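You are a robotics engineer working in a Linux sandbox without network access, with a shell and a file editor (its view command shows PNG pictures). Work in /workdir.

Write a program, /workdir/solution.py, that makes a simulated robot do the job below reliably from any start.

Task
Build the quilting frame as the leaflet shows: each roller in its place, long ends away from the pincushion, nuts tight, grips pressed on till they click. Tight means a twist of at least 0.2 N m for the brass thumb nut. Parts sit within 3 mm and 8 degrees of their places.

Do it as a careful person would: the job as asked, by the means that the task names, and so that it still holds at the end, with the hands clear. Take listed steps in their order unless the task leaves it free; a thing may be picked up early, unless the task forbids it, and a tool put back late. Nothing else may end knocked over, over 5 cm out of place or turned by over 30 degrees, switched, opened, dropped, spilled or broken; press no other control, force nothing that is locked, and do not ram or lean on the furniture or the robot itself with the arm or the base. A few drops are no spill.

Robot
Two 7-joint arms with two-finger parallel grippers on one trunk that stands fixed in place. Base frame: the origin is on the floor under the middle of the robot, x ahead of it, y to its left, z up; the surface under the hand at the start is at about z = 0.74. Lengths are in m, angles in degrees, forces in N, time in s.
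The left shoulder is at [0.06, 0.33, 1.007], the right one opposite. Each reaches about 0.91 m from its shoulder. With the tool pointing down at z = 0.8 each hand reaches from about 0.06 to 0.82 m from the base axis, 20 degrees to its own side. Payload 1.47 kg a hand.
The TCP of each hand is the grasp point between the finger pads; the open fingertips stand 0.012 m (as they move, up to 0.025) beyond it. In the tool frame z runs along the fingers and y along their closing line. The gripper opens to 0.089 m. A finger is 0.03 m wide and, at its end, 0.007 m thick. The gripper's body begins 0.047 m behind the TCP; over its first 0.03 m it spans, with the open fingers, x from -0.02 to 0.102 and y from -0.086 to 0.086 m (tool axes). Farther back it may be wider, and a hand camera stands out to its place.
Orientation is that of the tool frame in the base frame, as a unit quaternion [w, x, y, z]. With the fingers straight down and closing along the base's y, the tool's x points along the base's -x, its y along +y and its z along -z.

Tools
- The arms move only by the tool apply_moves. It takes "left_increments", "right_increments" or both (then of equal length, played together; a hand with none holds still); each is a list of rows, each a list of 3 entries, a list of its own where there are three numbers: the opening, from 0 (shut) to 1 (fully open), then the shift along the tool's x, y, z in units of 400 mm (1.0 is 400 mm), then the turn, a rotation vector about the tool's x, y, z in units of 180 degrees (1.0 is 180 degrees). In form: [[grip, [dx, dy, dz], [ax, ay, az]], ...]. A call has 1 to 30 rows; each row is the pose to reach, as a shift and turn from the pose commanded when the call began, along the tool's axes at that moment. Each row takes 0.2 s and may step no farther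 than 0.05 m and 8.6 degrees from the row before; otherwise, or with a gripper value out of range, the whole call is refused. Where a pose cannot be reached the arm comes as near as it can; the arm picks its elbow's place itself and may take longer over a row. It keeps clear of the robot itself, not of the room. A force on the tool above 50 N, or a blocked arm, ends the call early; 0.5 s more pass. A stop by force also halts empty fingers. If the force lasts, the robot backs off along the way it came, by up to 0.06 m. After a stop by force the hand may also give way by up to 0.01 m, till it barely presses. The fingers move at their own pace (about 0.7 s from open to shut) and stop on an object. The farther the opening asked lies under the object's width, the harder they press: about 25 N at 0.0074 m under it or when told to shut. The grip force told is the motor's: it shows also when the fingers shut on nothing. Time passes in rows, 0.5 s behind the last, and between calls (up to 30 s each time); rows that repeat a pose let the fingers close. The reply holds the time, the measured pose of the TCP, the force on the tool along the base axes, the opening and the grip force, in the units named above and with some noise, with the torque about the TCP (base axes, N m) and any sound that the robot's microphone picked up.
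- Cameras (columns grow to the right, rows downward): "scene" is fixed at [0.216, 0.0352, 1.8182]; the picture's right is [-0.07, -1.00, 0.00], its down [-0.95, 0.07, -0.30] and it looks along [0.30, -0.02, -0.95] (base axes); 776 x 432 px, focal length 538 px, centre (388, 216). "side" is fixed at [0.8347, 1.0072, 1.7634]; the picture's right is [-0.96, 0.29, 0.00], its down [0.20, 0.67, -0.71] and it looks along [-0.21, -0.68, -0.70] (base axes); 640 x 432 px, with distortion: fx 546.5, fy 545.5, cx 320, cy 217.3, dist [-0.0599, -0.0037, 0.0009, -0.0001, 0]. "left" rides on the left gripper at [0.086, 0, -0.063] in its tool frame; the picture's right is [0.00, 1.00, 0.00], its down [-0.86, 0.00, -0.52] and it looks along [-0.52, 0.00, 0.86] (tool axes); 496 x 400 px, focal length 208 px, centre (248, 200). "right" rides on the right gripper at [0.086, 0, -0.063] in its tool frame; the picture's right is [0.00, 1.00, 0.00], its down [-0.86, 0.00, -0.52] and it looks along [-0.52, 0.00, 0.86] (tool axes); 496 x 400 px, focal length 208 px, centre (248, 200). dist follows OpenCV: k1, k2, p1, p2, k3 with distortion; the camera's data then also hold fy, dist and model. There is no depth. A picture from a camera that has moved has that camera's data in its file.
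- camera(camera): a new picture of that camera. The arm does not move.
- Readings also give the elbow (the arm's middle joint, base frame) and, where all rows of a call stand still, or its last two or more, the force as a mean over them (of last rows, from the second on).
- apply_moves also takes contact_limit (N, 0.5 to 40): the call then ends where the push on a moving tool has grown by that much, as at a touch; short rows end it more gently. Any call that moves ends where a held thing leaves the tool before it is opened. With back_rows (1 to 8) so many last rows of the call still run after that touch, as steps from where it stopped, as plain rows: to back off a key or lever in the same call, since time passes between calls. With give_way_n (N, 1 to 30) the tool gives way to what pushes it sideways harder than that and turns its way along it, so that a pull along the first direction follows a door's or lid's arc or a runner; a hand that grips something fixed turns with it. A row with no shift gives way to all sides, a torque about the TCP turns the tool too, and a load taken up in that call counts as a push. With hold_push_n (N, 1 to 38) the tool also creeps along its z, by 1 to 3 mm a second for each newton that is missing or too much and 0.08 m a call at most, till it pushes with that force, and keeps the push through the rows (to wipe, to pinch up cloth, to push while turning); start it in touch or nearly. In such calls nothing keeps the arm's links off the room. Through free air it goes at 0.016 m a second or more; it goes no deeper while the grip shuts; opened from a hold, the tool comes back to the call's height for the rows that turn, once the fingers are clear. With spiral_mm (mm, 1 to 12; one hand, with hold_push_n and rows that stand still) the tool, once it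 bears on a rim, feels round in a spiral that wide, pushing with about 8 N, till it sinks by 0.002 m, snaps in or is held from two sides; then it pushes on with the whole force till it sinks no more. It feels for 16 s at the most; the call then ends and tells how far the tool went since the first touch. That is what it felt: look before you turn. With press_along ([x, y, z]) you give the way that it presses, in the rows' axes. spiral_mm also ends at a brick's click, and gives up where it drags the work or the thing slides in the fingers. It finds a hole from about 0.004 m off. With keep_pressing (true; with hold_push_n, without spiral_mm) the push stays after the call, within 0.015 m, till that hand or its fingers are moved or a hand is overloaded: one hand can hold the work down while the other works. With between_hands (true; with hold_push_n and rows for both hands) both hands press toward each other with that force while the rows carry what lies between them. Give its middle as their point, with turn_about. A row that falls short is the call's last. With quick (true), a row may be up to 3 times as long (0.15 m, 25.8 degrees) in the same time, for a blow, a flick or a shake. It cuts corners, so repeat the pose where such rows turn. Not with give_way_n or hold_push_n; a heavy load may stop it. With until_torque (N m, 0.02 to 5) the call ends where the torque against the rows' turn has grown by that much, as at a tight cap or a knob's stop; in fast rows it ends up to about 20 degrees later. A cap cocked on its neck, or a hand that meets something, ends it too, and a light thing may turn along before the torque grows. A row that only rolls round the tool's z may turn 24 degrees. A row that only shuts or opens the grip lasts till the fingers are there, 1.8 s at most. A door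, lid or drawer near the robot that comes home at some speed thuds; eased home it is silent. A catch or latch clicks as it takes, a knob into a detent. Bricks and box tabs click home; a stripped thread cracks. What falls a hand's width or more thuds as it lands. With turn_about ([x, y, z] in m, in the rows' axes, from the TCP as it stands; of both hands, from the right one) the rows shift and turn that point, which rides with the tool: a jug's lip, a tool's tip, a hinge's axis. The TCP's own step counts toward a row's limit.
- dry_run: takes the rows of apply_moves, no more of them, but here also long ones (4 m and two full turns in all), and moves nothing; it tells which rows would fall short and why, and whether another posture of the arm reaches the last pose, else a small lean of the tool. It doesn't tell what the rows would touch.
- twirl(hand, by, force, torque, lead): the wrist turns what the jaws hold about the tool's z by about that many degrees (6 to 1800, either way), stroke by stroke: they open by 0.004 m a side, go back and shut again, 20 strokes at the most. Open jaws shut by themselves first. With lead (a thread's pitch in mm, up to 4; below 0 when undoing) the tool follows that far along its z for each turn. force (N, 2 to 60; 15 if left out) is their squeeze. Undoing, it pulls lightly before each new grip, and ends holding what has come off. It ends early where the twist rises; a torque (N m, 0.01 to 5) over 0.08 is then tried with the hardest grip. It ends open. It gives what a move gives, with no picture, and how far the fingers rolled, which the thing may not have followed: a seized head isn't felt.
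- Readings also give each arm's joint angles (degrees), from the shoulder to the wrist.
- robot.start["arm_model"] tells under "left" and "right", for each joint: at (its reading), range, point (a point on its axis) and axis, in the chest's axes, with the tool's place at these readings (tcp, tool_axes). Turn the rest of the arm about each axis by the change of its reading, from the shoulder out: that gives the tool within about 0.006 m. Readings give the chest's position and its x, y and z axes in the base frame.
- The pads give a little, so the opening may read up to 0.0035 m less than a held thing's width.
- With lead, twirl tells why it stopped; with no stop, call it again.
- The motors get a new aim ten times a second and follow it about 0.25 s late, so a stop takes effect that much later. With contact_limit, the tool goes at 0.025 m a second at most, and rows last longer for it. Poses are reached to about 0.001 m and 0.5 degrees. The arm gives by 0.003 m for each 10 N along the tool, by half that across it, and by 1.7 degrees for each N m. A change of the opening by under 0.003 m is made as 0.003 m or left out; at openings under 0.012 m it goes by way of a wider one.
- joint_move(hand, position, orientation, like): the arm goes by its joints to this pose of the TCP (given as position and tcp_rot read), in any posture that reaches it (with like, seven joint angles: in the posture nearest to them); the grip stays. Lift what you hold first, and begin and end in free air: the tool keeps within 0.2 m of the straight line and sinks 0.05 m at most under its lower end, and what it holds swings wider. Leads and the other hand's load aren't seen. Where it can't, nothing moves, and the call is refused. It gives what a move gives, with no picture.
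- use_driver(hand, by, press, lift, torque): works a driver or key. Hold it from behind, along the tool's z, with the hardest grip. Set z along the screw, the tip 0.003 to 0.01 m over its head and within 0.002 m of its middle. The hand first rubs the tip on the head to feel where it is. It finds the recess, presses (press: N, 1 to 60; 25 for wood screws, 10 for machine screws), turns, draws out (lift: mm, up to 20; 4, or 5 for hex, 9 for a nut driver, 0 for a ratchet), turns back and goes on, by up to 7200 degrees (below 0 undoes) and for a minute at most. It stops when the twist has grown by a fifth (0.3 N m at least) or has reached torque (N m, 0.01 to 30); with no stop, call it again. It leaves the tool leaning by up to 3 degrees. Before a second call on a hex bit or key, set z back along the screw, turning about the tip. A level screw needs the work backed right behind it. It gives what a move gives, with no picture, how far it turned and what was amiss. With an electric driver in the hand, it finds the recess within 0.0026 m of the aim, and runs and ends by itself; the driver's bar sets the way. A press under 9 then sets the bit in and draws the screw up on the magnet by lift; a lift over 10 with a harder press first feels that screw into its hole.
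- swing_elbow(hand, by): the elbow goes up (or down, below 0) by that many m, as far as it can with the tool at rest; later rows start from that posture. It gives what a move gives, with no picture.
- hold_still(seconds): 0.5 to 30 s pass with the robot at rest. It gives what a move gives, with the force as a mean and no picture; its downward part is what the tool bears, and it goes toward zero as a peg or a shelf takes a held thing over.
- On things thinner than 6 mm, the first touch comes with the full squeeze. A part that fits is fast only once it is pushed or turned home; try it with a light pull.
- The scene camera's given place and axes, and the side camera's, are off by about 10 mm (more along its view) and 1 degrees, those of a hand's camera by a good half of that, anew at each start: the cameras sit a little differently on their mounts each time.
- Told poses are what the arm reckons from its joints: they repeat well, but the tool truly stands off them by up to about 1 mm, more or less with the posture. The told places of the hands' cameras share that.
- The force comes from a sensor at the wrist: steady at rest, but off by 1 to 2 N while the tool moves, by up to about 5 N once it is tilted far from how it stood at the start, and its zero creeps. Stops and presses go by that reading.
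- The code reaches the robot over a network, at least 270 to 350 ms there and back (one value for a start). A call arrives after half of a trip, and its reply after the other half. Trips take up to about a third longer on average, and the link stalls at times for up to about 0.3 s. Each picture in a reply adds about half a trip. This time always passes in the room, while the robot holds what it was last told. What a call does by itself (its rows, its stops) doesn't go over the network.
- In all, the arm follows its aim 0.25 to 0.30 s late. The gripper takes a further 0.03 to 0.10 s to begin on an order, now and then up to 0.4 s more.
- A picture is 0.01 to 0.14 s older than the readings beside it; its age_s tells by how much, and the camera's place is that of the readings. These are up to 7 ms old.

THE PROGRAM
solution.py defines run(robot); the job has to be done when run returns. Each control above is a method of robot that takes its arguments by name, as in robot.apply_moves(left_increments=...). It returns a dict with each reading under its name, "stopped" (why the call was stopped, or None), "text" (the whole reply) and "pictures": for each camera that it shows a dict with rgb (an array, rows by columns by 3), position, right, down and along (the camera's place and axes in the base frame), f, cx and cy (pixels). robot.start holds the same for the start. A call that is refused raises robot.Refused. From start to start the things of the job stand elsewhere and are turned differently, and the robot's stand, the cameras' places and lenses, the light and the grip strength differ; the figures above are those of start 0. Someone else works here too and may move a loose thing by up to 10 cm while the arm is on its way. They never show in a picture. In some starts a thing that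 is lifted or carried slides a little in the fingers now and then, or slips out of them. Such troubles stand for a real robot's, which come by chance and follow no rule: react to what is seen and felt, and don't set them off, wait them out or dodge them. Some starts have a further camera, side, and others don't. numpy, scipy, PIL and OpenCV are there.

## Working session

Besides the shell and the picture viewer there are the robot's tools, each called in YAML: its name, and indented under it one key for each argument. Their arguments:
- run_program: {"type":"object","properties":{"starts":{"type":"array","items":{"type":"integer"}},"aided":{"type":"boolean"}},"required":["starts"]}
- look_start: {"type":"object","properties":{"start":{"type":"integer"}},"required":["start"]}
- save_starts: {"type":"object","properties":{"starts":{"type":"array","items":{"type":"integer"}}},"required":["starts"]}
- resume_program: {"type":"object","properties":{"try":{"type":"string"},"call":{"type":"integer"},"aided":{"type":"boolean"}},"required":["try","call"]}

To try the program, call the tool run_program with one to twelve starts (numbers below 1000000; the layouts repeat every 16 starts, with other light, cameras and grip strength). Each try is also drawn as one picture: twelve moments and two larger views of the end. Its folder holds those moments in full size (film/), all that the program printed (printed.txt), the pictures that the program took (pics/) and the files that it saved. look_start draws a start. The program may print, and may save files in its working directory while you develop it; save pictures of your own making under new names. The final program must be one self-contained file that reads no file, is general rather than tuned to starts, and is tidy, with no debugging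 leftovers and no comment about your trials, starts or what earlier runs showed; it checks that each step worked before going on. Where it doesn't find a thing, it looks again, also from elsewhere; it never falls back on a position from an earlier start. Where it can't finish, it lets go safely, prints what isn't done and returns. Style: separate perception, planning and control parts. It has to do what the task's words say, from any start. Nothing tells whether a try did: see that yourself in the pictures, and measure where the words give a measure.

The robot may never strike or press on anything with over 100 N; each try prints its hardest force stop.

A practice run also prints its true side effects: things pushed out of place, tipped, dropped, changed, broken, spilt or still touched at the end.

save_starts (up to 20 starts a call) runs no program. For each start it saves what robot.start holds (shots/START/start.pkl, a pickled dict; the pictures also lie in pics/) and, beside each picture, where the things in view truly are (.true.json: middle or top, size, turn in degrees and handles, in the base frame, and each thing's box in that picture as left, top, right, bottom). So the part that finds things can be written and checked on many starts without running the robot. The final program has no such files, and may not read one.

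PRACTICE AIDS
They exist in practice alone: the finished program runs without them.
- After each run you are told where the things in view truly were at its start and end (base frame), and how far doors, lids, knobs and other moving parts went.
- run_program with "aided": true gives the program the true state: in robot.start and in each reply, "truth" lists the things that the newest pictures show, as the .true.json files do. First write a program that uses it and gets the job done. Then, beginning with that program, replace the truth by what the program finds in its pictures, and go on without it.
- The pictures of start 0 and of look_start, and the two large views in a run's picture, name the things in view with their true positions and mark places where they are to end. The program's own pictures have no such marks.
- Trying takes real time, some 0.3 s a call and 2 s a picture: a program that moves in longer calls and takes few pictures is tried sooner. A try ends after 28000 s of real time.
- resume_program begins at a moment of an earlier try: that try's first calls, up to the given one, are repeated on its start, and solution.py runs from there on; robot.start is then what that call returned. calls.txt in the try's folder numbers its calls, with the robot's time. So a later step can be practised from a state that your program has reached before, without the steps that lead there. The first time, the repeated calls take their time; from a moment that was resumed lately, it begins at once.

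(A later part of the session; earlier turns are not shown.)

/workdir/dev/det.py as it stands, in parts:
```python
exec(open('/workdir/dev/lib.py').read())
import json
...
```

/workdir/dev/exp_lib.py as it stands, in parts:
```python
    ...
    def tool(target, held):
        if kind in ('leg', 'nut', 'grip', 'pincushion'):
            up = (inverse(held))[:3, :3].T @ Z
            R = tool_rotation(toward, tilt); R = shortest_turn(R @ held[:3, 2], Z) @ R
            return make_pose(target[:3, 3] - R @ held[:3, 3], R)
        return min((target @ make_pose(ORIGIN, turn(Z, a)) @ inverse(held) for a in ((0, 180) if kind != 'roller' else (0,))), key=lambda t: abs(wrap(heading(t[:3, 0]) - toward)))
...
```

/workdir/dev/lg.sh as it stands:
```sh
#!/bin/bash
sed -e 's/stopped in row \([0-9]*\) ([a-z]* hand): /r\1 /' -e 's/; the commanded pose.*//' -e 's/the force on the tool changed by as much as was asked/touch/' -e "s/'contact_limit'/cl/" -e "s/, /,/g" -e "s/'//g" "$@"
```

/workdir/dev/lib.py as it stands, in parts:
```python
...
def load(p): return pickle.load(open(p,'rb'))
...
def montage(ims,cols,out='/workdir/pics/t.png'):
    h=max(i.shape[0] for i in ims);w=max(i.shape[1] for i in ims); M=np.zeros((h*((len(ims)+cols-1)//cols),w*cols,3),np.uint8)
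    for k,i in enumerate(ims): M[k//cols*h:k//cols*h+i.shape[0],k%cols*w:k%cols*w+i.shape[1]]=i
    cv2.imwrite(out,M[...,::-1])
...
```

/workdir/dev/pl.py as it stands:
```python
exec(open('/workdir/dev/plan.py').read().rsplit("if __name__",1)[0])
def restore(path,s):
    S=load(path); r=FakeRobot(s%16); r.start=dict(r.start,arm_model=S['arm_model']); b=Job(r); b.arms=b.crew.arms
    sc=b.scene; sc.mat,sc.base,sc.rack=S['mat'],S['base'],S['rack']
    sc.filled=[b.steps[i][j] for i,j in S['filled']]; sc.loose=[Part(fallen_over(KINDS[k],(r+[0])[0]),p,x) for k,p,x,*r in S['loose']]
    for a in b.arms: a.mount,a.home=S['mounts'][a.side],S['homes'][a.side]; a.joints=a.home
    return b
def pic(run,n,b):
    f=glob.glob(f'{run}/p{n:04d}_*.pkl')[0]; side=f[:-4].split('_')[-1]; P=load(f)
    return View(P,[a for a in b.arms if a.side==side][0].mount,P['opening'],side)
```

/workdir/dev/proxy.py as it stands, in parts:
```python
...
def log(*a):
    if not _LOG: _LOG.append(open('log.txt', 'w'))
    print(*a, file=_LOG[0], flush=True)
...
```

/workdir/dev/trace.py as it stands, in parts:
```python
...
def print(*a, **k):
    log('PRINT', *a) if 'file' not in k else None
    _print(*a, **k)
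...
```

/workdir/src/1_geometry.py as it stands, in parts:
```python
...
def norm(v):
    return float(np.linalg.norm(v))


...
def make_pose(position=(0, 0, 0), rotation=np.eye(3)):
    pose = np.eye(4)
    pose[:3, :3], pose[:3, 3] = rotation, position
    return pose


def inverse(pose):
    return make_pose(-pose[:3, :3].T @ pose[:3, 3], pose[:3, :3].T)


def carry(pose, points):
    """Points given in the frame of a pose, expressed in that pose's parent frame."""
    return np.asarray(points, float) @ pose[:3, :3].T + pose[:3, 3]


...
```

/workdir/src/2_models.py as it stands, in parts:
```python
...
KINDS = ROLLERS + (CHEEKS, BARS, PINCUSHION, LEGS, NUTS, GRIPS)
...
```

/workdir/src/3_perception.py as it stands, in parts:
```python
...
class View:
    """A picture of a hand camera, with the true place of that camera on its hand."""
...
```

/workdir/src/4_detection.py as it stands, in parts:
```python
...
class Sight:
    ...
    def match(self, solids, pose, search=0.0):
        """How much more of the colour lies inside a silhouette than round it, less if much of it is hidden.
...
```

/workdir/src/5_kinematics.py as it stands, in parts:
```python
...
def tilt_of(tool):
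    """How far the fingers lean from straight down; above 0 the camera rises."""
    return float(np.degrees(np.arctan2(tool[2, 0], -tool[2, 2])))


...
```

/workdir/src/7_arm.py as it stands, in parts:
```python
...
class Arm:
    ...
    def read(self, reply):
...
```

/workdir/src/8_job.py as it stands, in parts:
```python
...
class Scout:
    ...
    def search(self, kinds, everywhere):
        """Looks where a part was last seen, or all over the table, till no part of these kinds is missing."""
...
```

```bash
cd /workdir; ls runs | sed 's/_start.*//' | uniq -c | tail -12; du -sh runs; df -h . | tail -1; nproc; python - <<'E'
import pickle,glob
P=pickle.load(open(sorted(glob.glob('runs/020_start40/p00*.pkl'))[14],'rb'))
print([k for k in P]); 
for t in P['truth'][:6]: print(t)
E
s=40; grep -n -E 'AIM|FELT|HELD|TOOK' runs/020_start$s/log.txt | tail -22 | dev/lg.sh | cut -c1-150; cat dev/lib.py
```

```text
      1 009
      1 010
      1 011
      1 012
      1 013
      1 014
      1 015
      1 016
      2 017
      8 018
      1 019
     12 020
2.8G	runs
/dev/vda        252G  4.2G   77G   6% /
2
['position', 'right', 'down', 'along', 'f', 'cx', 'cy', 'age_s', 'rgb', 'truth', 'opening']
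{'name': 'quilting frame base', 'centre': [0.557, 0.038, 0.807], 'size': [0.32, 0.19, 0.122], 'yaw': -90.0, 'tilt': 0, 'foot_top_z': [0.746, 0.868]}
{'name': 'round leg', 'centre': [0.479, 0.118, 0.786], 'size': [0.022, 0.021, 0.04], 'yaw': 73.0, 'tilt': 0, 'foot_top_z': [0.766, 0.806]}
{'name': 'round leg', 'centre': [0.417, 0.123, 0.766], 'size': [0.022, 0.021, 0.04], 'yaw': -90.0, 'tilt': 0, 'foot_top_z': [0.746, 0.786]}
{'name': 'round leg', 'centre': [0.404, 0.048, 0.766], 'size': [0.022, 0.021, 0.04], 'yaw': 106.0, 'tilt': 0, 'foot_top_z': [0.746, 0.786]}
{'name': 'round leg', 'centre': [0.42, -0.212, 0.766], 'size': [0.022, 0.021, 0.04], 'yaw': 26.0, 'tilt': 0, 'foot_top_z': [0.746, 0.786]}
{'name': 'notched cheek', 'centre': [0.547, -0.197, 0.763], 'size': [0.02, 0.185, 0.034], 'yaw': -90.0, 'tilt': 0, 'foot_top_z': [0.746, 0.78]}
953: TOOK grip [317.4,-123.1,752.6] tilt0 s0.75 place h90 t66 c5.0 up0.0 
958: HELD shift [-4.3,-0.7,4.7] turn [-0.   1.3  0. ] 
959: AIM [558.7,-144.0,839.5] base [558.0,45.6] -90.01 seat-base [0.0,-0.0,0.0] 
968: HELD shift [0.2,-0.2,-0.0] turn [-0.  0.  0.] 
969: AIM [559.1,-144.4,839.3] base [558.4,45.9] -90.04 seat-base [-0.1,-0.6,-0.1] 
1018: HELD shift [7.7,0.0,-8.9] turn [-0.1  5.5  0. ] 
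1019: AIM [559.2,-139.4,830.5] base [558.2,45.9] -89.99 seat-base [0.0,0.0,0.0] 
1028: HELD shift [-0.1,0.0,-0.0] turn [-0.1  0.   0. ] 
1029: AIM [559.7,-140.0,830.4] base [558.6,46.0] -90.03 seat-base [0.2,-0.7,-0.1] 
1064: FELT offset(tool) [4.8,-0.0,-2.9] n=826 
1089: TOOK grip [442.2,-403.0,755.9] tilt0 s0.88 place h91 t66 c4.8 up0.0 
1093: HELD shift [1.3,-0.4,0.2] turn [ 0.  -0.2 -0. ] 
1094: AIM [608.7,-136.3,831.9] base [560.2,51.1] -89.39 seat-base [0.0,0.0,0.0] 
1103: HELD shift [0.3,-0.0,-0.0] turn [ 0.  -0.3 -0. ] 
1104: AIM [609.9,-137.2,831.6] base [560.7,51.0] -89.31 seat-base [0.5,-0.7,-0.0] 
1120: FELT offset(tool) [2.6,-1.4,-1.1] n=872 
1145: TOOK pincushion [483.5,-300.6,770.2] tilt0 s0.81 place h-89 t20 c1.0 up0.0 
1149: HELD shift [-0.6,0.0,-0.1] turn [ 0.  -0.2  0. ] 
1150: AIM [559.2,183.7,798.2] base [561.2,53.1] -89.20 seat-base [-0.2,1.4,-0.0] 
1154: HELD shift [-0.1,0.0,-0.0] turn [0.  0.1 0. ] 
1155: AIM [560.3,182.2,798.2] base [561.7,53.1] -89.35 seat-base [0.0,0.0,0.0] 
1158: FELT offset(tool) [0.0,0.0,0.0] n=900 
import glob,pickle,sys,time
exec(''.join(open(f).read() for f in sorted(glob.glob('/workdir/src/[1-9]*.py'))))
np.set_printoptions(precision=3,suppress=True,linewidth=170)
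def load(p): return pickle.load(open(p,'rb'))
def draw(view,items,sc=3,crop=None,col=(0,255,0)):
    im=cv2.resize(view.rgb.astype(np.uint8),None,fx=sc,fy=sc,interpolation=cv2.INTER_CUBIC); allp=[]
    for sh,pose in items:
        p,t=visible_edges(view,sh,pose); uv=(view.project(p)+0.5)*sc-0.5; allp.append(uv)
        for u in uv: cv2.circle(im,tuple(np.round(u*8).astype(int)),5,col,-1,cv2.LINE_AA,3)
    if crop:
        c=(view.project(carry(items[0][1],items[0][0].middle()))*sc).astype(int); im=cv2.copyMakeBorder(im,crop,crop,crop,crop,0); c=np.clip(c,0,[496*sc,400*sc])
        im=im[c[1]:c[1]+2*crop,c[0]:c[0]+2*crop]
    return im
def montage(ims,cols,out='/workdir/pics/t.png'):
    h=max(i.shape[0] for i in ims);w=max(i.shape[1] for i in ims); M=np.zeros((h*((len(ims)+cols-1)//cols),w*cols,3),np.uint8)
    for k,i in enumerate(ims): M[k//cols*h:k//cols*h+i.shape[0],k%cols*w:k%cols*w+i.shape[1]]=i
    cv2.imwrite(out,M[...,::-1])
def mount_vec(m): return np.r_[(m[:3,3]-TOLD_MOUNT[:3,3])*1000,turn_vector(TOLD_MOUNT[:3,:3].T@m[:3,:3])]
```

```bash
cd /workdir; cat > dev/felt.py <<'E'
import glob,re,sys,collections
import numpy as np
D=collections.defaultdict(list)
for f in sorted(sum([glob.glob(f'/workdir/runs/{r}_*/log.txt') for r in sys.argv[1:]],[])):
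    kind=None; held=[]; taps=0
    for l in open(f):
        m=re.match(r' TOOK (\D+?)\d* \[',l)
        if m: kind=m.group(1).split()[-1]; held=[]
        if l.startswith(' HELD'): held.append(re.search(r'shift (\[.*?\])',l).group(1).replace(' ','')); taps=0
        if "'contact_limit': 2.5" in l: taps+=1
        if l.startswith(' FELT'): D[kind].append((f.split('/')[-2],re.search(r'\[.*?\]',l).group(0).replace(' ',''),taps,held[:]))
        if 'does not go on' in l: D[kind].append((f.split('/')[-2],'FAIL',taps,held[:]))
for k,v in D.items():
    t=np.array([x[2] for x in v]); print(k,len(v),'first tap',(t==1).sum(),'<=3',(t<=3).sum(),'<=9',(t<=9).sum(),'max',t.max())
    for x in v:
        if x[2]>3: print('    ',x[0][4:],x[1],x[2],*x[3])
E
python dev/felt.py 018 020
```

```text
leg 65 first tap 15 <=3 53 <=9 65 max 9
     start16 [-2.4,0.0,0.0] 6 [-0.3,0.1,-0.1]
     start16 [-2.4,0.0,-0.0] 6 [-1.5,-0.0,0.4]
     start17 [-2.4,0.0,0.1] 6 [-3.4,-0.0,3.0]
     start17 [-2.4,0.0,0.0] 6 [-2.1,0.2,2.4]
     start20 [-1.2,1.2,0.0] 9 [-1.1,0.1,0.2]
     start21 [-1.2,1.2,0.0] 9 [-1.5,0.1,-0.1]
     start29 [-2.4,0.0,-0.1] 6 [-0.5,-0.1,0.4]
     start37 [-1.2,1.2,0.0] 9 [-1.4,0.3,-0.1]
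     start38 [-2.4,-0.0,-0.0] 6 [-1.4,-0.0,0.3]
     start38 [-2.4,0.0,-0.0] 6 [-0.8,-0.0,0.1]
     start40 [0.0,-1.2,-0.0] 4 [-0.3,-0.1,0.0]
     start42 [-2.4,0.0,0.0] 6 [-1.4,-0.0,-0.2]
cheek 31 first tap 25 <=3 28 <=9 31 max 8
     start24 [-0.0,1.2,0.0] 5 [-0.1,0.1,0.3]
     start37 [-1.2,-1.2,-0.2] 8 [-0.5,-0.2,-0.3]
     start800003 [-0.0,-1.2,0.0] 4 [-0.6,-0.1,-0.3]
roller 45 first tap 39 <=3 43 <=9 44 max 17
     start29 [4.3,-0.0,-1.2] 17 [-0.1,0.3,-0.0] [-0.0,0.0,-0.0]
     start45 [-2.9,0.0,0.8] 4 [0.0,0.1,0.1] [-0.1,-0.0,0.2]
bar 30 first tap 23 <=3 29 <=9 29 max 33
     start38 FAIL 33 [4.1,-0.2,2.3]
nut 47 first tap 13 <=3 41 <=9 46 max 14
     start17 [-2.4,0.0,0.2] 6 [-3.6,-0.2,3.2]
     start17 [-2.3,-0.0,0.7] 6 [-3.0,-0.1,3.6]
     start19 [1.8,-1.2,1.5] 14 [-0.1,-0.2,0.4] [-0.2,-0.0,-0.0]
     start19 [-2.4,-0.0,-0.3] 6 [-1.8,0.4,2.8]
     start24 [-2.4,-0.0,-0.3] 6 [-2.3,0.1,3.1]
     start800003 [-2.4,-0.0,0.0] 6 [-0.8,0.1,0.4]
grip 30 first tap 3 <=3 14 <=9 18 max 37
     start19 [2.5,-0.0,-1.2] 11 [1.5,0.0,-1.8] [-0.1,0.1,0.0]
     start24 [-0.0,-1.4,-0.0] 4 [-0.7,0.0,-0.2] [0.2,-0.0,-0.1]
     start24 [1.3,-1.4,-0.6] 8 [-0.7,-0.1,-5.2] [0.0,-0.0,-0.0]
     start27 [1.3,-1.4,-0.6] 8 [1.1,-0.0,-1.7] [0.0,-0.0,-0.0]
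     start37 [3.8,-0.0,-4.1] 33 [1.3,0.3,-3.8] [3.0,0.3,1.7] [0.4,-0.0,-0.1] [0.1,-0.1,-0.1]
     start38 [2.5,-0.0,-1.2] 11 [1.9,0.1,-2.9] [-0.0,-0.2,-0.0]
     start38 [2.5,-0.0,-1.2] 11 [1.1,-0.1,-1.9] [0.0,0.3,-0.0]
     start40 [2.5,-1.4,-1.2] 14 [2.3,-0.0,-2.3] [0.0,-0.1,-0.0]
     start40 FAIL 37 [-4.3,-0.7,4.7] [0.2,-0.2,-0.0]
     start40 [4.8,-0.0,-2.9] 33 [-4.3,-0.7,4.7] [0.2,-0.2,-0.0] [7.7,0.0,-8.9] [-0.1,0.0,-0.0]
     start40 [2.6,-1.4,-1.1] 14 [1.3,-0.4,0.2] [0.3,-0.0,-0.0]
     start42 [1.3,1.4,-0.6] 9 [0.8,-0.0,-1.5] [0.1,0.0,-0.0]
     start42 FAIL 37 [-1.4,-0.2,0.0] [-0.2,-0.1,0.0]
     start42 [2.5,0.0,-1.3] 11 [-1.4,-0.2,0.0] [-0.2,-0.1,0.0] [1.0,0.1,0.3] [0.4,0.4,-0.0] [-0.5,-0.3,-0.0]
     start800000 [2.5,-0.0,-1.3] 11 [0.7,0.1,-4.0] [-0.1,-0.2,0.0]
     start800003 [2.5,-0.0,-1.2] 11 [0.5,-0.0,-1.8] [0.1,-0.1,-0.1]
pincushion 20 first tap 8 <=3 8 <=9 8 max 21
     start19 FAIL 21 [-0.3,0.3,-0.3] [0.3,0.0,0.0]
     start19 FAIL 21 [-0.3,0.3,-0.3] [0.3,0.0,0.0] [-0.1,-0.0,0.1] [0.1,0.0,0.0]
     start19 FAIL 21 [-0.3,0.3,-0.3] [0.3,0.0,0.0] [-0.1,-0.0,0.1] [0.1,0.0,0.0] [-0.2,0.0,0.1] [0.1,-0.0,0.0]
     start24 FAIL 21 [-1.5,-0.7,11.4] [-3.4,0.2,4.0]
     start24 FAIL 21 [-1.5,-0.7,11.4] [-3.4,0.2,4.0] [-0.7,0.5,0.1] [0.9,0.1,-0.6]
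     start24 FAIL 21 [-1.5,-0.7,11.4] [-3.4,0.2,4.0] [-0.7,0.5,0.1] [0.9,0.1,-0.6] [-0.2,-0.1,0.6] [-0.0,-0.6,-0.1]
     start24 FAIL 21 [-1.5,0.1,-0.6] [0.2,0.0,-0.2]
     start24 FAIL 21 [-1.5,0.1,-0.6] [0.2,0.0,-0.2] [-0.2,-0.0,-0.2] [0.2,0.0,-0.0]
     start24 FAIL 21 [-1.5,0.1,-0.6] [0.2,0.0,-0.2] [-0.2,-0.0,-0.2] [0.2,0.0,-0.0] [-1.1,-0.1,0.5] [-0.1,-0.1,0.1]
     start24 FAIL 21 [-1.7,-0.1,-0.5] [0.2,0.1,-0.2]
     start24 FAIL 21 [-1.7,-0.1,-0.5] [0.2,0.1,-0.2] [0.0,0.0,-0.4] [0.2,-0.0,-0.1]
     start24 FAIL 21 [-1.7,-0.1,-0.5] [0.2,0.1,-0.2] [0.0,0.0,-0.4] [0.2,-0.0,-0.1] [-0.3,0.0,-0.1] [0.1,-0.0,0.0]
```

```bash
cd /workdir; cat > dev/heldset.py <<'E'
exec(open('/workdir/dev/lib.py').read())
import re,os
out=[]
for f in sorted(sum([glob.glob(f'/workdir/runs/{r}_*/log.txt') for r in sys.argv[1:]],[])):
    run=os.path.dirname(f); st=sorted(glob.glob(run+'/s0*.pkl'))
    if not st: continue
    mounts=load(st[0])['mounts']; lines=open(f).read().split('\n'); cam=None; cur=None
    for i,l in enumerate(lines):
        m=re.match(r'  #(\d+) camera (\w+)',l)
        if m: cam=(int(m.group(1)),m.group(2))
        m=re.match(r' TOOK (\D+?)(\d*) (\[.*?\]) tilt(\d+)',l)
        if m:
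            name=m.group(1); kind=[k for k in KINDS if k.name==name][0]; cur=None
            if m.group(2): continue
            P=load(f'{run}/p{cam[0]:04d}_{cam[1]}.pkl'); v=View(P,mounts[cam[1]],P['opening'])
            pos=[np.array(eval(re.search(r'p=(\[.*?\])',lines[i-k]).group(1)))/1000 for k in (2,3)]
            mine=np.array(eval(m.group(3)))/1000
            c=[t for t in P['truth'] or [] if name.split()[-1] in t['name'] and norm(np.array(t['centre'])-mine)<0.02]
            cur=dict(kind=KINDS.index(kind),name=name,pick=make_pose(pos[0],v.tool[:3,:3]),before=pos[1],mine=mine,truth0=c[0] if c else None,tilt0=int(m.group(4)),k=0)
        if l.startswith(' HELD') and cur:
            P=load(f'{run}/p{cam[0]:04d}_{cam[1]}.pkl'); v=View(P,mounts[cam[1]],P['opening'])
            c=[t for t in P['truth'] or [] if cur['name'].split()[-1] in t['name'] and norm(np.array(t['centre'])-v.tool[:3,3])<0.07]
            c.sort(key=lambda t:norm(np.array(t['centre'])-carry(v.tool,(0,0,0.02))))
            out.append(dict(cur,run=run,n=cam[0],side=cam[1],mount=mounts[cam[1]],tool=v.tool,truth=c[0] if c else None,shift=np.array(eval(re.search(r'shift (\[.*?\])',l).group(1)))))
            cur['k']+=1
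pickle.dump(out,open('/workdir/dev/heldset.pkl','wb'))
import collections
D=collections.defaultdict(list)
for o in out:
    if o['truth'] and o['truth0'] and o['k']==0:
        a=carry(inverse(o['pick']),o['truth0']['centre']); b=carry(inverse(o['tool']),o['truth']['centre'])
        D[o['name'].split()[-1]].append(((b-a)*1000,o))
for k,v in D.items():
    d=np.array([x[0] for x in v]); print(k,len(v),'median slide',np.median(d,0),'mad',np.median(abs(d-np.median(d,0)),0),'median fitted shift',np.median([x[1]['shift'] for x in v],0))
    for x,o in v:
        if norm(x[[0,2]]-np.median(d,0)[[0,2]])>2.2: print('    ',o['run'][-12:],o['n'],x.round(1),'fit',o['shift'],'tilt',o['truth0']['tilt'],o['truth']['tilt'],'tool t',round(tilt_of(o['pick'])),round(tilt_of(o['tool'])))
E
python dev/heldset.py 018 020
```

```text
leg 70 median slide [-0.038  0.2    0.158] mad [0.491 0.526 0.328] median fitted shift [-0.85  0.    0.2 ]
     /018_start24 34 [-1.3  0.3 -2.2] fit [-1.   0.1 -0.2] tilt 90 0 tool t -24 66
     /018_start24 77 [ 1.5 -0.3  3.7] fit [-1.6 -0.1  5.3] tilt 0 1 tool t 0 0
     /020_start38 31 [-2.5  1.1  0.2] fit [-0.9  0.1  0. ] tilt 0 0 tool t 10 10
     _start900057 252 [ 1.8 -0.9 -2.4] fit [0. 0. 0.] tilt 90 91 tool t -14 -19
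cheek 35 median slide [-0.311  0.209  0.42 ] mad [0.568 0.458 0.243] median fitted shift [-0.2  0.  -0.2]
     /018_start20 154 [-4.5 -0.  26.7] fit [-2.1  0.7  7.3] tilt 0 4 tool t 10 10
     /020_start38 125 [-2.6 -1.4  1.2] fit [ 0.3  0.  -0.4] tilt 0 0 tool t 0 0
     _start900002 214 [ 2.5 -0.1  0.9] fit [ 0.  -0.1 -0.5] tilt 0 0 tool t 10 0
roller 49 median slide [0.325 0.487 0.784] mad [0.564 0.772 0.315] median fitted shift [-0.3  0.  -0.1]
     /020_start38 182 [-1.9  2.   1.1] fit [-0.4  0.   0.2] tilt 90 90 tool t 0 0
     /020_start45 181 [-2.2 -0.9  1.8] fit [ 0.4  0.1 -0. ] tilt 90 90 tool t 0 10
     _start800000 218 [1.4 1.3 3.3] fit [ 0.9 -0.   1.3] tilt 90 90 tool t 0 0
     _start900039 90 [-3.7  0.4 -0.3] fit [-0.6 -0.3 -0.3] tilt 90 90 tool t 0 0
bar 32 median slide [-0.085 -0.289 -0.015] mad [0.515 0.778 0.336] median fitted shift [-0.3  0.  -0.1]
     _start800001 240 [-0.6 -1.1  3.1] fit [-0.6  0.   0.3] tilt 0 0 tool t 20 20
     _start900039 167 [-2.3 -0.2 -0.9] fit [-1.  -0.2  0.2] tilt 0 0 tool t 20 20
nut 38 median slide [-0.307  0.102 -0.044] mad [0.475 0.727 0.455] median fitted shift [-0.95  0.    0.3 ]
     /018_start24 278 [ 2.1 -1.6 -0.4] fit [-2.3  0.1  3.1] tilt 0 0 tool t 10 10
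     /020_start40 383 [ 2.2 -0.5 -0.7] fit [-1.5  0.1  0.3] tilt 0 0 tool t 0 0
pincushion 16 median slide [ 0.029 -0.166  0.424] mad [1.087 0.833 0.367] median fitted shift [-0.85  0.   -0.45]
     /018_start24 795 [-5.8 -0.6 15.2] fit [-1.5 -0.7 11.4] tilt 0 5 tool t 20 20
     /020_start38 786 [ 2.4 -0.5  0.7] fit [-1.2  0.  -0.5] tilt 0 0 tool t 0 0
```

```bash
cd /workdir; cat > dev/felt2.py <<'E'
import glob,re,sys,collections
import numpy as np
np.set_printoptions(precision=2,suppress=True,linewidth=170)
D=collections.defaultdict(list)
for f in sorted(sum([glob.glob(f'/workdir/runs/{r}_*/log.txt') for r in sys.argv[1:]],[])):
    kind=None; held=[]
    for l in open(f):
        m=re.match(r' TOOK (\D+?)\d* \[.*place h(\S+) t(\S+)',l)
        if m: kind=m.group(1).split()[-1]; held=[]; t=float(m.group(3))
        if l.startswith(' HELD'): held.append(eval(re.search(r'shift (\[.*?\])',l).group(1)))
        if l.startswith(' AIM'): sb=eval(re.search(r'seat-base (\[.*?\])',l).group(1))
        if l.startswith(' FELT'):
            t_=np.radians(t); e=np.array([np.cos(t_),0,-np.sin(t_)]) if kind!='grip' else np.array([np.sin(t_),0,-np.cos(t_)])
            if kind!='grip': e=np.array([np.cos(t_),0,np.sin(t_)])
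            s=np.sum(held,0); fe=np.array(eval(re.search(r'\[.*?\]',l).group(0)))
            D[kind].append((s@e,fe@e,s[1],fe[1],int(f.split('/')[-2].split('start')[1])))
for k,v in D.items():
    v=np.array(v); A=np.c_[np.ones(len(v)),v[:,0]]; c=np.linalg.lstsq(A,v[:,1],rcond=None)[0]
    print(k,len(v),'shift mean/std',v[:,0].mean().round(2),v[:,0].std().round(2),'felt',v[:,1].mean().round(2),v[:,1].std().round(2),'felt-shift',(v[:,1]-v[:,0]).mean().round(2),(v[:,1]-v[:,0]).std().round(2),'regr',c,'| y felt',v[:,3].mean().round(2),v[:,3].std().round(2))
for k in ('leg','nut','grip'):
    print(k,' '.join(f'{int(s)%1000}:{a:.1f}/{b:.1f}' for a,b,_,_,s in D[k]))
E
python dev/felt2.py 018 020
```

```text
leg 65 shift mean/std -0.99 0.81 felt -1.02 0.77 felt-shift -0.03 1.06 regr [-0.93  0.09] | y felt 0.04 0.3
cheek 31 shift mean/std -0.2 0.36 felt -0.16 0.41 felt-shift 0.04 0.51 regr [-0.13  0.14] | y felt -0.04 0.37
roller 45 shift mean/std -0.31 0.43 felt 0.03 0.92 felt-shift 0.34 0.99 regr [0.07 0.12] | y felt 0.0 0.0
bar 29 shift mean/std 0.35 2.67 felt -0.25 0.48 felt-shift -0.59 2.66 regr [-0.25  0.02] | y felt 0.0 0.0
nut 47 shift mean/std -0.95 0.95 felt -0.77 1.0 felt-shift 0.19 0.92 regr [-0.21  0.59] | y felt -0.03 0.17
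grip 28 shift mean/std 1.42 1.51 felt 1.89 1.31 felt-shift 0.47 0.96 regr [0.93 0.67] | y felt -0.2 0.62
pincushion 8 shift mean/std -0.34 0.91 felt 0.0 0.0 felt-shift 0.34 0.91 regr [0. 0.] | y felt 0.0 0.0
leg 16:-0.9/-1.2 16:-0.3/-2.4 16:-0.7/0.0 16:-1.5/-2.4 17:-3.3/-2.4 17:-1.3/-1.2 17:-2.1/-2.4 17:-1.2/-1.2 19:-1.0/0.0 19:-1.2/0.0 19:0.1/0.0 19:-0.8/-1.2 20:-0.4/-1.2 20:-0.8/-1.2 20:-0.6/0.0 20:-1.1/-1.2 21:-1.5/-1.2 21:-1.5/-1.2 21:-0.2/-1.2 21:-1.0/-1.2 24:-0.6/0.0 24:-2.3/-1.2 24:-1.6/-1.2 24:-0.9/0.0 27:-1.4/-1.2 27:-0.4/-1.2 27:-0.4/-1.2 27:0.3/-1.2 29:-2.2/-1.2 29:-1.1/0.0 29:-0.5/0.0 29:-0.5/-2.4 37:-1.2/-1.2 37:-1.4/-1.2 37:-0.3/-1.2 37:-1.9/-1.2 38:-0.9/-1.2 38:-0.3/0.0 38:-1.4/-2.4 38:-0.8/-2.4 40:0.1/-1.2 40:-1.1/-1.2 40:-0.3/0.0 40:-0.2/0.0 42:-1.4/-2.4 42:-1.3/-1.2 42:-0.6/-1.2 42:0.0/-1.2 45:-0.9/-1.2 45:-0.3/-1.2 45:-1.0/-1.2 45:-0.6/-1.2 0:-1.5/-1.2 0:-0.7/0.0 0:-1.9/1.2 0:-0.8/-1.2 1:-0.8/-1.2 1:-0.3/-1.2 1:-4.9/0.0 1:-1.2/0.0 1:-1.4/-1.2 3:-1.0/-1.2 3:-0.5/-1.2 3:-0.5/-1.2 3:-0.1/0.0
nut 16:-1.2/-1.2 16:-0.7/0.0 16:0.1/0.0 16:-0.1/0.0 17:-0.9/1.2 17:-3.6/-2.4 17:-0.4/0.0 17:-3.8/-2.4 19:-0.1/2.3 19:-0.2/1.2 19:-1.3/-2.4 19:-0.4/-1.2 21:-0.3/-1.2 21:0.1/0.0 21:-0.3/-1.2 24:-1.7/-2.4 24:-1.4/0.0 24:-0.1/-1.2 24:0.3/0.0 27:-1.6/-1.2 27:-0.7/-1.2 27:-1.2/0.0 27:-0.1/0.0 37:-1.2/-1.2 37:-0.7/-1.2 37:-1.3/-1.2 37:-0.3/-1.2 38:-0.7/-1.2 38:-0.8/0.0 38:-2.2/-1.2 38:-0.7/-1.2 40:-0.9/-1.2 40:-2.7/-1.2 40:-1.5/-1.2 40:-1.5/-1.2 42:-1.8/-1.2 42:-0.2/0.0 42:-2.6/-1.2 42:-2.1/-1.2 0:-1.3/-1.2 0:-0.1/0.0 0:-1.1/-1.2 0:-0.8/-1.2 3:-0.3/1.2 3:-0.8/-2.4 3:1.1/0.0 3:-0.7/-1.2
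grip 16:0.5/1.4 16:0.6/1.4 19:2.2/1.4 19:2.0/2.8 19:1.6/1.4 24:-0.3/0.0 24:1.5/1.4 24:-0.2/0.0 27:1.3/1.4 27:1.7/1.4 37:3.2/1.4 37:5.3/5.1 37:-0.6/0.0 38:2.9/2.8 38:-0.2/1.4 38:1.8/2.8 40:3.0/2.8 40:4.9/5.6 40:1.4/2.8 42:0.0/1.4 42:1.4/1.4 42:-0.8/2.8 0:-0.7/0.0 0:2.0/1.4 0:2.2/2.8 3:1.3/2.8 3:0.1/1.4 3:1.5/1.4
```

```bash
cd /workdir; s=42; n=$(grep -n 'does not go on' runs/020_start$s/log.txt | head -1 | cut -d: -f1); sed -n "$((n-58)),$((n+52))p" runs/020_start$s/log.txt | dev/lg.sh | grep -v -E 'apply l|joint l' | sed -e 's/ o=.*F=/ F=/' -e 's/T=\[[^]]*\]//' -e 's/t=[0-9.]* apply//' | cut -c1-120
```

```text
  #684  r 10  p=[442.6,-162.4,927.0] F=[0.4,0.5,-0.4]    
 TOOK grip [376.5,-162.8,756.2] tilt0 s0.77 place h92 t71 c6.3 up0.0 
  #685 t=1388.1 joint r   p=[570.1,-37.0,914.2] F=[-0.3,0.3,0.3]    [-2,28,13,110,78,67,-134]
  #686  r 10 {cl: 4} p=[570.3,-67.0,898.8] F=[0.0,0.4,0.4]    
  #687 camera right
 HELD shift [-1.4,-0.2,0.0] turn [-0.  0.  0.] 
 AIM [569.4,-36.0,834.3] base [608.6,151.6] -87.98 seat-base [0.0,-0.0,0.0] 
  #693  r 1  p=[570.5,-65.8,898.7] F=[-0.4,0.0,0.6]    
  #694  r 15 {cl: 4} p=[570.5,-65.2,834.1] F=[-0.1,0.2,0.3]    
  #695 camera right
 HELD shift [-0.2,-0.1,0.0] turn [-0. -0.  0.] 
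 AIM [568.6,-37.0,834.3] base [608.7,151.5] -87.99 seat-base [-1.0,-0.8,-0.1] 
  #696  r 3 {cl: 3} p=[569.9,-54.1,834.2] F=[0.0,0.0,0.1]    
  #697  r 10 {cl: 2.5} p=[569.7,-53.2,833.7] F=[0.0,-0.5,-0.1]  STOP r5 touch
  #698  r 13 {cl: 2.5} p=[569.3,-49.9,831.8] F=[-1.3,0.9,-0.5]  STOP r9 touch
  #699  r 11 {cl: 2.5} p=[569.8,-53.1,833.9] F=[0.0,-0.1,0.4]  STOP r3 touch
  #700  r 12 {cl: 2.5} p=[568.3,-52.6,833.7] F=[-0.3,0.1,0.0]  STOP r7 touch
  #701  r 12 {cl: 2.5} p=[571.0,-53.0,834.1] F=[-0.8,-0.2,0.4]  STOP r7 touch
  #702  r 13 {cl: 2.5} p=[567.7,-49.7,833.0] F=[-0.5,0.5,0.0]  STOP r9 touch
  #703  r 11 {cl: 2.5} p=[570.1,-52.4,832.5] F=[-2.1,0.2,-0.6]  STOP r4 touch
  #704  r 12 {cl: 2.5} p=[568.9,-53.4,835.5] F=[-0.2,-0.8,0.0]  STOP r7 touch
  #705  r 13 {cl: 2.5} p=[571.6,-53.5,835.1] F=[-0.5,-0.1,0.2]  STOP r7 touch
  #706  r 13 {cl: 2.5} p=[569.6,-47.7,831.6] F=[-0.5,-0.4,0.6]  STOP r10 touch
  #707  r 9 {cl: 2.5} p=[569.2,-50.4,834.9] F=[-0.9,0.1,-0.1]  STOP r3 touch
  #708  r 11 {cl: 2.5} p=[568.1,-48.6,831.2] F=[-0.6,-0.4,0.6]  STOP r8 touch
  #709  r 10 {cl: 2.5} p=[570.3,-49.9,830.7] F=[-0.7,-0.1,0.4]  STOP r6 touch
  #710  r 11 {cl: 2.5} p=[568.8,-53.3,836.4] F=[-0.1,-0.7,-0.3]  STOP r6 touch
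  #711  r 12 {cl: 2.5} p=[570.8,-53.8,837.7] F=[-0.7,-0.8,0.2]  STOP r7 touch
  #712  r 13 {cl: 2.5} p=[568.6,-48.0,831.2] F=[-0.4,-0.2,0.5]  STOP r11 touch
  #713  r 9 {cl: 2.5} p=[567.0,-50.7,834.6] F=[0.9,0.2,-1.0]  STOP r6 touch
  #714  r 11 {cl: 2.5} p=[571.3,-53.2,834.9] F=[0.1,-0.9,-0.3]  STOP r6 touch
  #715  r 13 {cl: 2.5} p=[570.1,-54.3,839.0] F=[-0.3,-0.3,-0.1]  STOP r7 touch
  #716  r 14 {cl: 2.5} p=[567.1,-51.5,832.9] F=[-0.3,0.0,0.0]  STOP r9 touch
  #717  r 12 {cl: 2.5} p=[572.5,-52.9,833.3] F=[-0.6,-0.4,0.0]  STOP r7 touch
  #718  r 13 {cl: 2.5} p=[567.2,-53.3,836.2] F=[-0.4,-0.7,-0.1]  STOP r8 touch
  #719  r 13 {cl: 2.5} p=[572.8,-53.8,836.1] F=[-0.4,-0.4,0.2]  STOP r7 touch
  #720  r 13 {cl: 2.5} p=[567.7,-48.1,831.2] F=[-0.4,-0.5,0.5]  STOP r11 touch
  #721  r 9 {cl: 2.5} p=[570.5,-50.3,830.8] F=[-0.7,0.1,-0.2]  STOP r6 touch
  #722  r 11 {cl: 2.5} p=[568.6,-53.9,839.1] F=[-0.1,-0.6,-0.2]  STOP r5 touch
  #723  r 13 {cl: 2.5} p=[571.6,-54.7,839.4] F=[-0.1,-0.6,0.0]  STOP r7 touch
  #724  r 14 {cl: 2.5} p=[566.9,-50.4,832.9] F=[0.5,0.1,-0.1]  STOP r10 touch
  #725  r 11 {cl: 2.5} p=[572.8,-53.0,832.5] F=[-0.5,-0.4,0.0]  STOP r6 touch
  #726  r 13 {cl: 2.5} p=[567.1,-53.8,837.9] F=[-0.4,-0.4,0.3]  STOP r7 touch
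  #727  r 13 {cl: 2.5} p=[573.5,-54.1,837.5] F=[-0.2,-0.6,-0.2]  STOP r8 touch
  #728  r 14 {cl: 2.5} p=[569.4,-48.9,830.2] F=[-0.3,0.0,0.5]  STOP r10 touch
  #729  r 10 {cl: 2.5} p=[568.7,-52.3,836.2] F=[-0.1,-0.2,-0.4]  STOP r3 touch
  #730  r 12 {cl: 2.5} p=[566.2,-50.6,829.4] F=[-0.6,-0.5,0.4]  STOP r9 touch
  #731  r 11 {cl: 2.5} p=[571.6,-51.5,829.0] F=[-0.3,-0.3,0.5]  STOP r6 touch
  #732  r 12 {cl: 2.5} p=[566.4,-52.5,837.7] F=[-0.4,-0.1,-0.1]  STOP r7 touch
  #733  r 12 {cl: 2.5} p=[571.6,-52.8,837.9] F=[-0.7,-0.5,0.4]  STOP r7 touch
  #734  r 4  p=[571.8,-67.9,838.1] F=[-0.1,0.2,0.2]    
PRINT Setback: the grip does not go on.
  #737  r 4  p=[571.5,-67.6,912.4] F=[-0.2,0.2,-0.1]    
  #740 t=1511.6 joint r   p=[569.9,-35.8,914.1] F=[-0.3,0.2,0.3]    [-3,28,14,110,78,66,-134]
  #741  r 10 {cl: 4} p=[570.6,-66.5,898.6] F=[-0.5,0.1,0.5]    
  #742 camera right
 HELD shift [1.0,0.1,0.3] turn [-0.1  8.3  0. ] 
 AIM [569.8,-36.1,836.7] base [608.7,151.9] -87.91 seat-base [0.0,-0.0,0.0] 
  #743  r 2  p=[570.6,-66.5,914.3] F=[-0.2,0.2,0.2]    
  #744 t=1518.0 joint r   p=[569.9,-36.7,914.0] F=[0.1,-0.2,0.1]    [4,24,8,110,73,62,-128]
  #745  r 10 {cl: 4} p=[571.2,-66.1,901.0] F=[-0.2,0.2,0.3]    
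  #746 camera right
 HELD shift [0.4,0.4,-0.0] turn [-0.1 -0.1  0. ] 
 AIM [569.5,-36.8,836.3] base [608.8,151.4] -87.93 seat-base [0.0,0.0,0.0] 
  #752  r 1  p=[571.2,-66.0,901.0] F=[-0.1,0.0,0.5]    
  #753  r 15 {cl: 4} p=[570.7,-66.1,836.4] F=[0.0,-0.1,0.6]    
  #754 camera right
 HELD shift [-0.5,-0.3,-0.0] turn [-0.1  0.1  0.1] 
 AIM [569.9,-37.4,836.7] base [608.9,151.4] -87.97 seat-base [0.0,-0.9,-0.0] 
  #755  r 3 {cl: 3} p=[570.8,-54.4,835.9] F=[-0.2,-0.1,0.4]    
  #756  r 10 {cl: 2.5} p=[570.4,-51.4,836.1] F=[-0.1,0.0,0.6]  STOP r6 touch
  #757  r 11 {cl: 2.5} p=[570.6,-51.1,834.5] F=[-0.3,-0.9,0.4]  STOP r8 touch
  #758  r 11 {cl: 2.5} p=[570.3,-49.0,837.6] F=[-0.2,-0.2,0.3]  STOP r8 touch
  #759  r 10 {cl: 2.5} p=[569.3,-49.7,836.6] F=[-0.1,-0.1,0.5]  STOP r6 touch
  #760  r 10 {cl: 2.5} p=[572.3,-51.1,836.0] F=[-0.3,-0.4,0.7]  STOP r7 touch
  #761  r 11 {cl: 2.5} p=[569.3,-50.9,834.9] F=[-0.2,-0.5,0.4]  STOP r7 touch
  #762  r 11 {cl: 2.5} p=[572.3,-51.3,834.2] F=[-0.5,-0.2,0.4]  STOP r8 touch
  #763  r 11 {cl: 2.5} p=[569.4,-48.6,837.6] F=[-0.3,0.3,0.6]  STOP r9 touch
  #764  r 10 {cl: 2.5} p=[572.4,-51.3,837.2] F=[-0.3,-0.6,0.7]  STOP r6 touch
  #765  r 11 {cl: 2.5} p=[570.9,-50.9,833.1] F=[-0.2,-0.6,0.6]  STOP r8 touch
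  #766  r 11 {cl: 2.5} p=[570.4,-41.5,838.4] F=[-1.7,-0.9,-0.6]    
 FELT offset(tool) [2.5,0.0,-1.3] n=766 
  #767  r 15 {hold_push_n: 22} p=[574.0,-28.6,838.3] F=[-4.2,-20.8,2.5]   heard: snap 
  #768  r 4  p=[572.8,-29.8,838.7] F=[1.7,-5.1,-0.7]    
  #769  r 4  p=[572.9,-29.9,838.7] F=[2.0,-2.1,-1.0]    
  #770  r 2  p=[569.9,-28.2,838.8] F=[-0.3,0.2,0.7]    
  #771  r 5  p=[571.2,-57.8,838.9] F=[-0.2,0.3,0.4]    
  #774 camera right
 HEIGHT grip 0.7 
STATE 774
CHOOSE pincushion [464.2,3.5,770.7] tilt0 s0.89 seat[-130.0,0.0] left h-150 t-0 c0.7 up0.0 > h93 t0 c0.5 up0.0 
  #775  r 4  p=[571.1,-57.9,913.5] F=[0.0,0.1,0.2]    
  #776  r 2  p=[571.5,-57.9,913.8] F=[-0.2,0.1,0.5]    
  #777 t=1590.8 joint r   p=[329.6,-259.8,1080.0] F=[-0.4,0.1,0.3]    [-52,-68,34,136,37,96,-27]
```

```bash
cd /workdir; for s in 40 42; do grep -n -B9 'TOOK grip' runs/020_start$s/log.txt | grep -E 'EXAM|camera|CHOOSE|TOOK' | cut -c1-140; done; cat > dev/v1.py <<'E'
exec(open('/workdir/dev/pl.py').read())
ims=[]
for s,ns in ((40,(719,721,729,784)),(42,(678,680,687,742))):
    run=f'/workdir/runs/020_start{s}'; b=restore(sorted(glob.glob(run+'/s0*.pkl'))[0],s)
    for n in ns:
        try: v=pic(run,n,b)
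        except Exception as e: print(n,e); continue
        im=cv2.resize(v.rgb.astype(np.uint8)[90:290,148:348],None,fx=2,fy=2,interpolation=cv2.INTER_CUBIC)
        ims.append(np.uint8(255*(im/255)**0.6))
montage(ims,4)
E
python dev/v1.py
```

```text
888-  #672 camera right
890-  #674 camera right
891-  EXAM grip at [336.4, -48.5, 756.8] -> grip [336.6, -49.5, 757.5] tilt0 s0.76 
896: TOOK grip [336.6, -49.5, 757.5] tilt0 s0.87 place h90 t66 c4.9 up0.0 
945-  #719 camera right
947-  #721 camera right
948-  EXAM grip at [317.9, -121.8, 751.9] -> grip [317.4, -123.1, 752.6] tilt0 s0.71 
953: TOOK grip [317.4, -123.1, 752.6] tilt0 s0.75 place h90 t66 c5.0 up0.0 
1081-  #840 camera right
1083-  #842 camera right
1084-  EXAM grip at [440.8, -401.5, 756.2] -> grip [442.2, -403.0, 755.9] tilt0 s0.71 
1089: TOOK grip [442.2, -403.0, 755.9] tilt0 s0.88 place h91 t66 c4.8 up0.0 
787-  #600 camera right
789-  #602 camera right
790-  EXAM grip at [363.2, 65.0, 751.5] -> grip [362.7, 64.3, 751.3] tilt0 s0.82 
795: TOOK grip [362.7, 64.3, 751.3] tilt0 s0.81 place h90 t66 c5.1 up0.0 
834-  #637 camera right
836-  #639 camera right
837-  EXAM grip at [412.3, -91.1, 757.6] -> grip [411.6, -91.5, 757.5] tilt0 s0.75 
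842: TOOK grip [411.6, -91.5, 757.5] tilt0 s0.85 place h91 t66 c5.0 up0.0 
885-  #678 camera right
887-  #680 camera right
888-  EXAM grip at [377.9, -162.7, 756.2] -> grip [376.5, -162.8, 756.2] tilt0 s0.74 
893: TOOK grip [376.5, -162.8, 756.2] tilt0 s0.77 place h92 t71 c6.3 up0.0 
```

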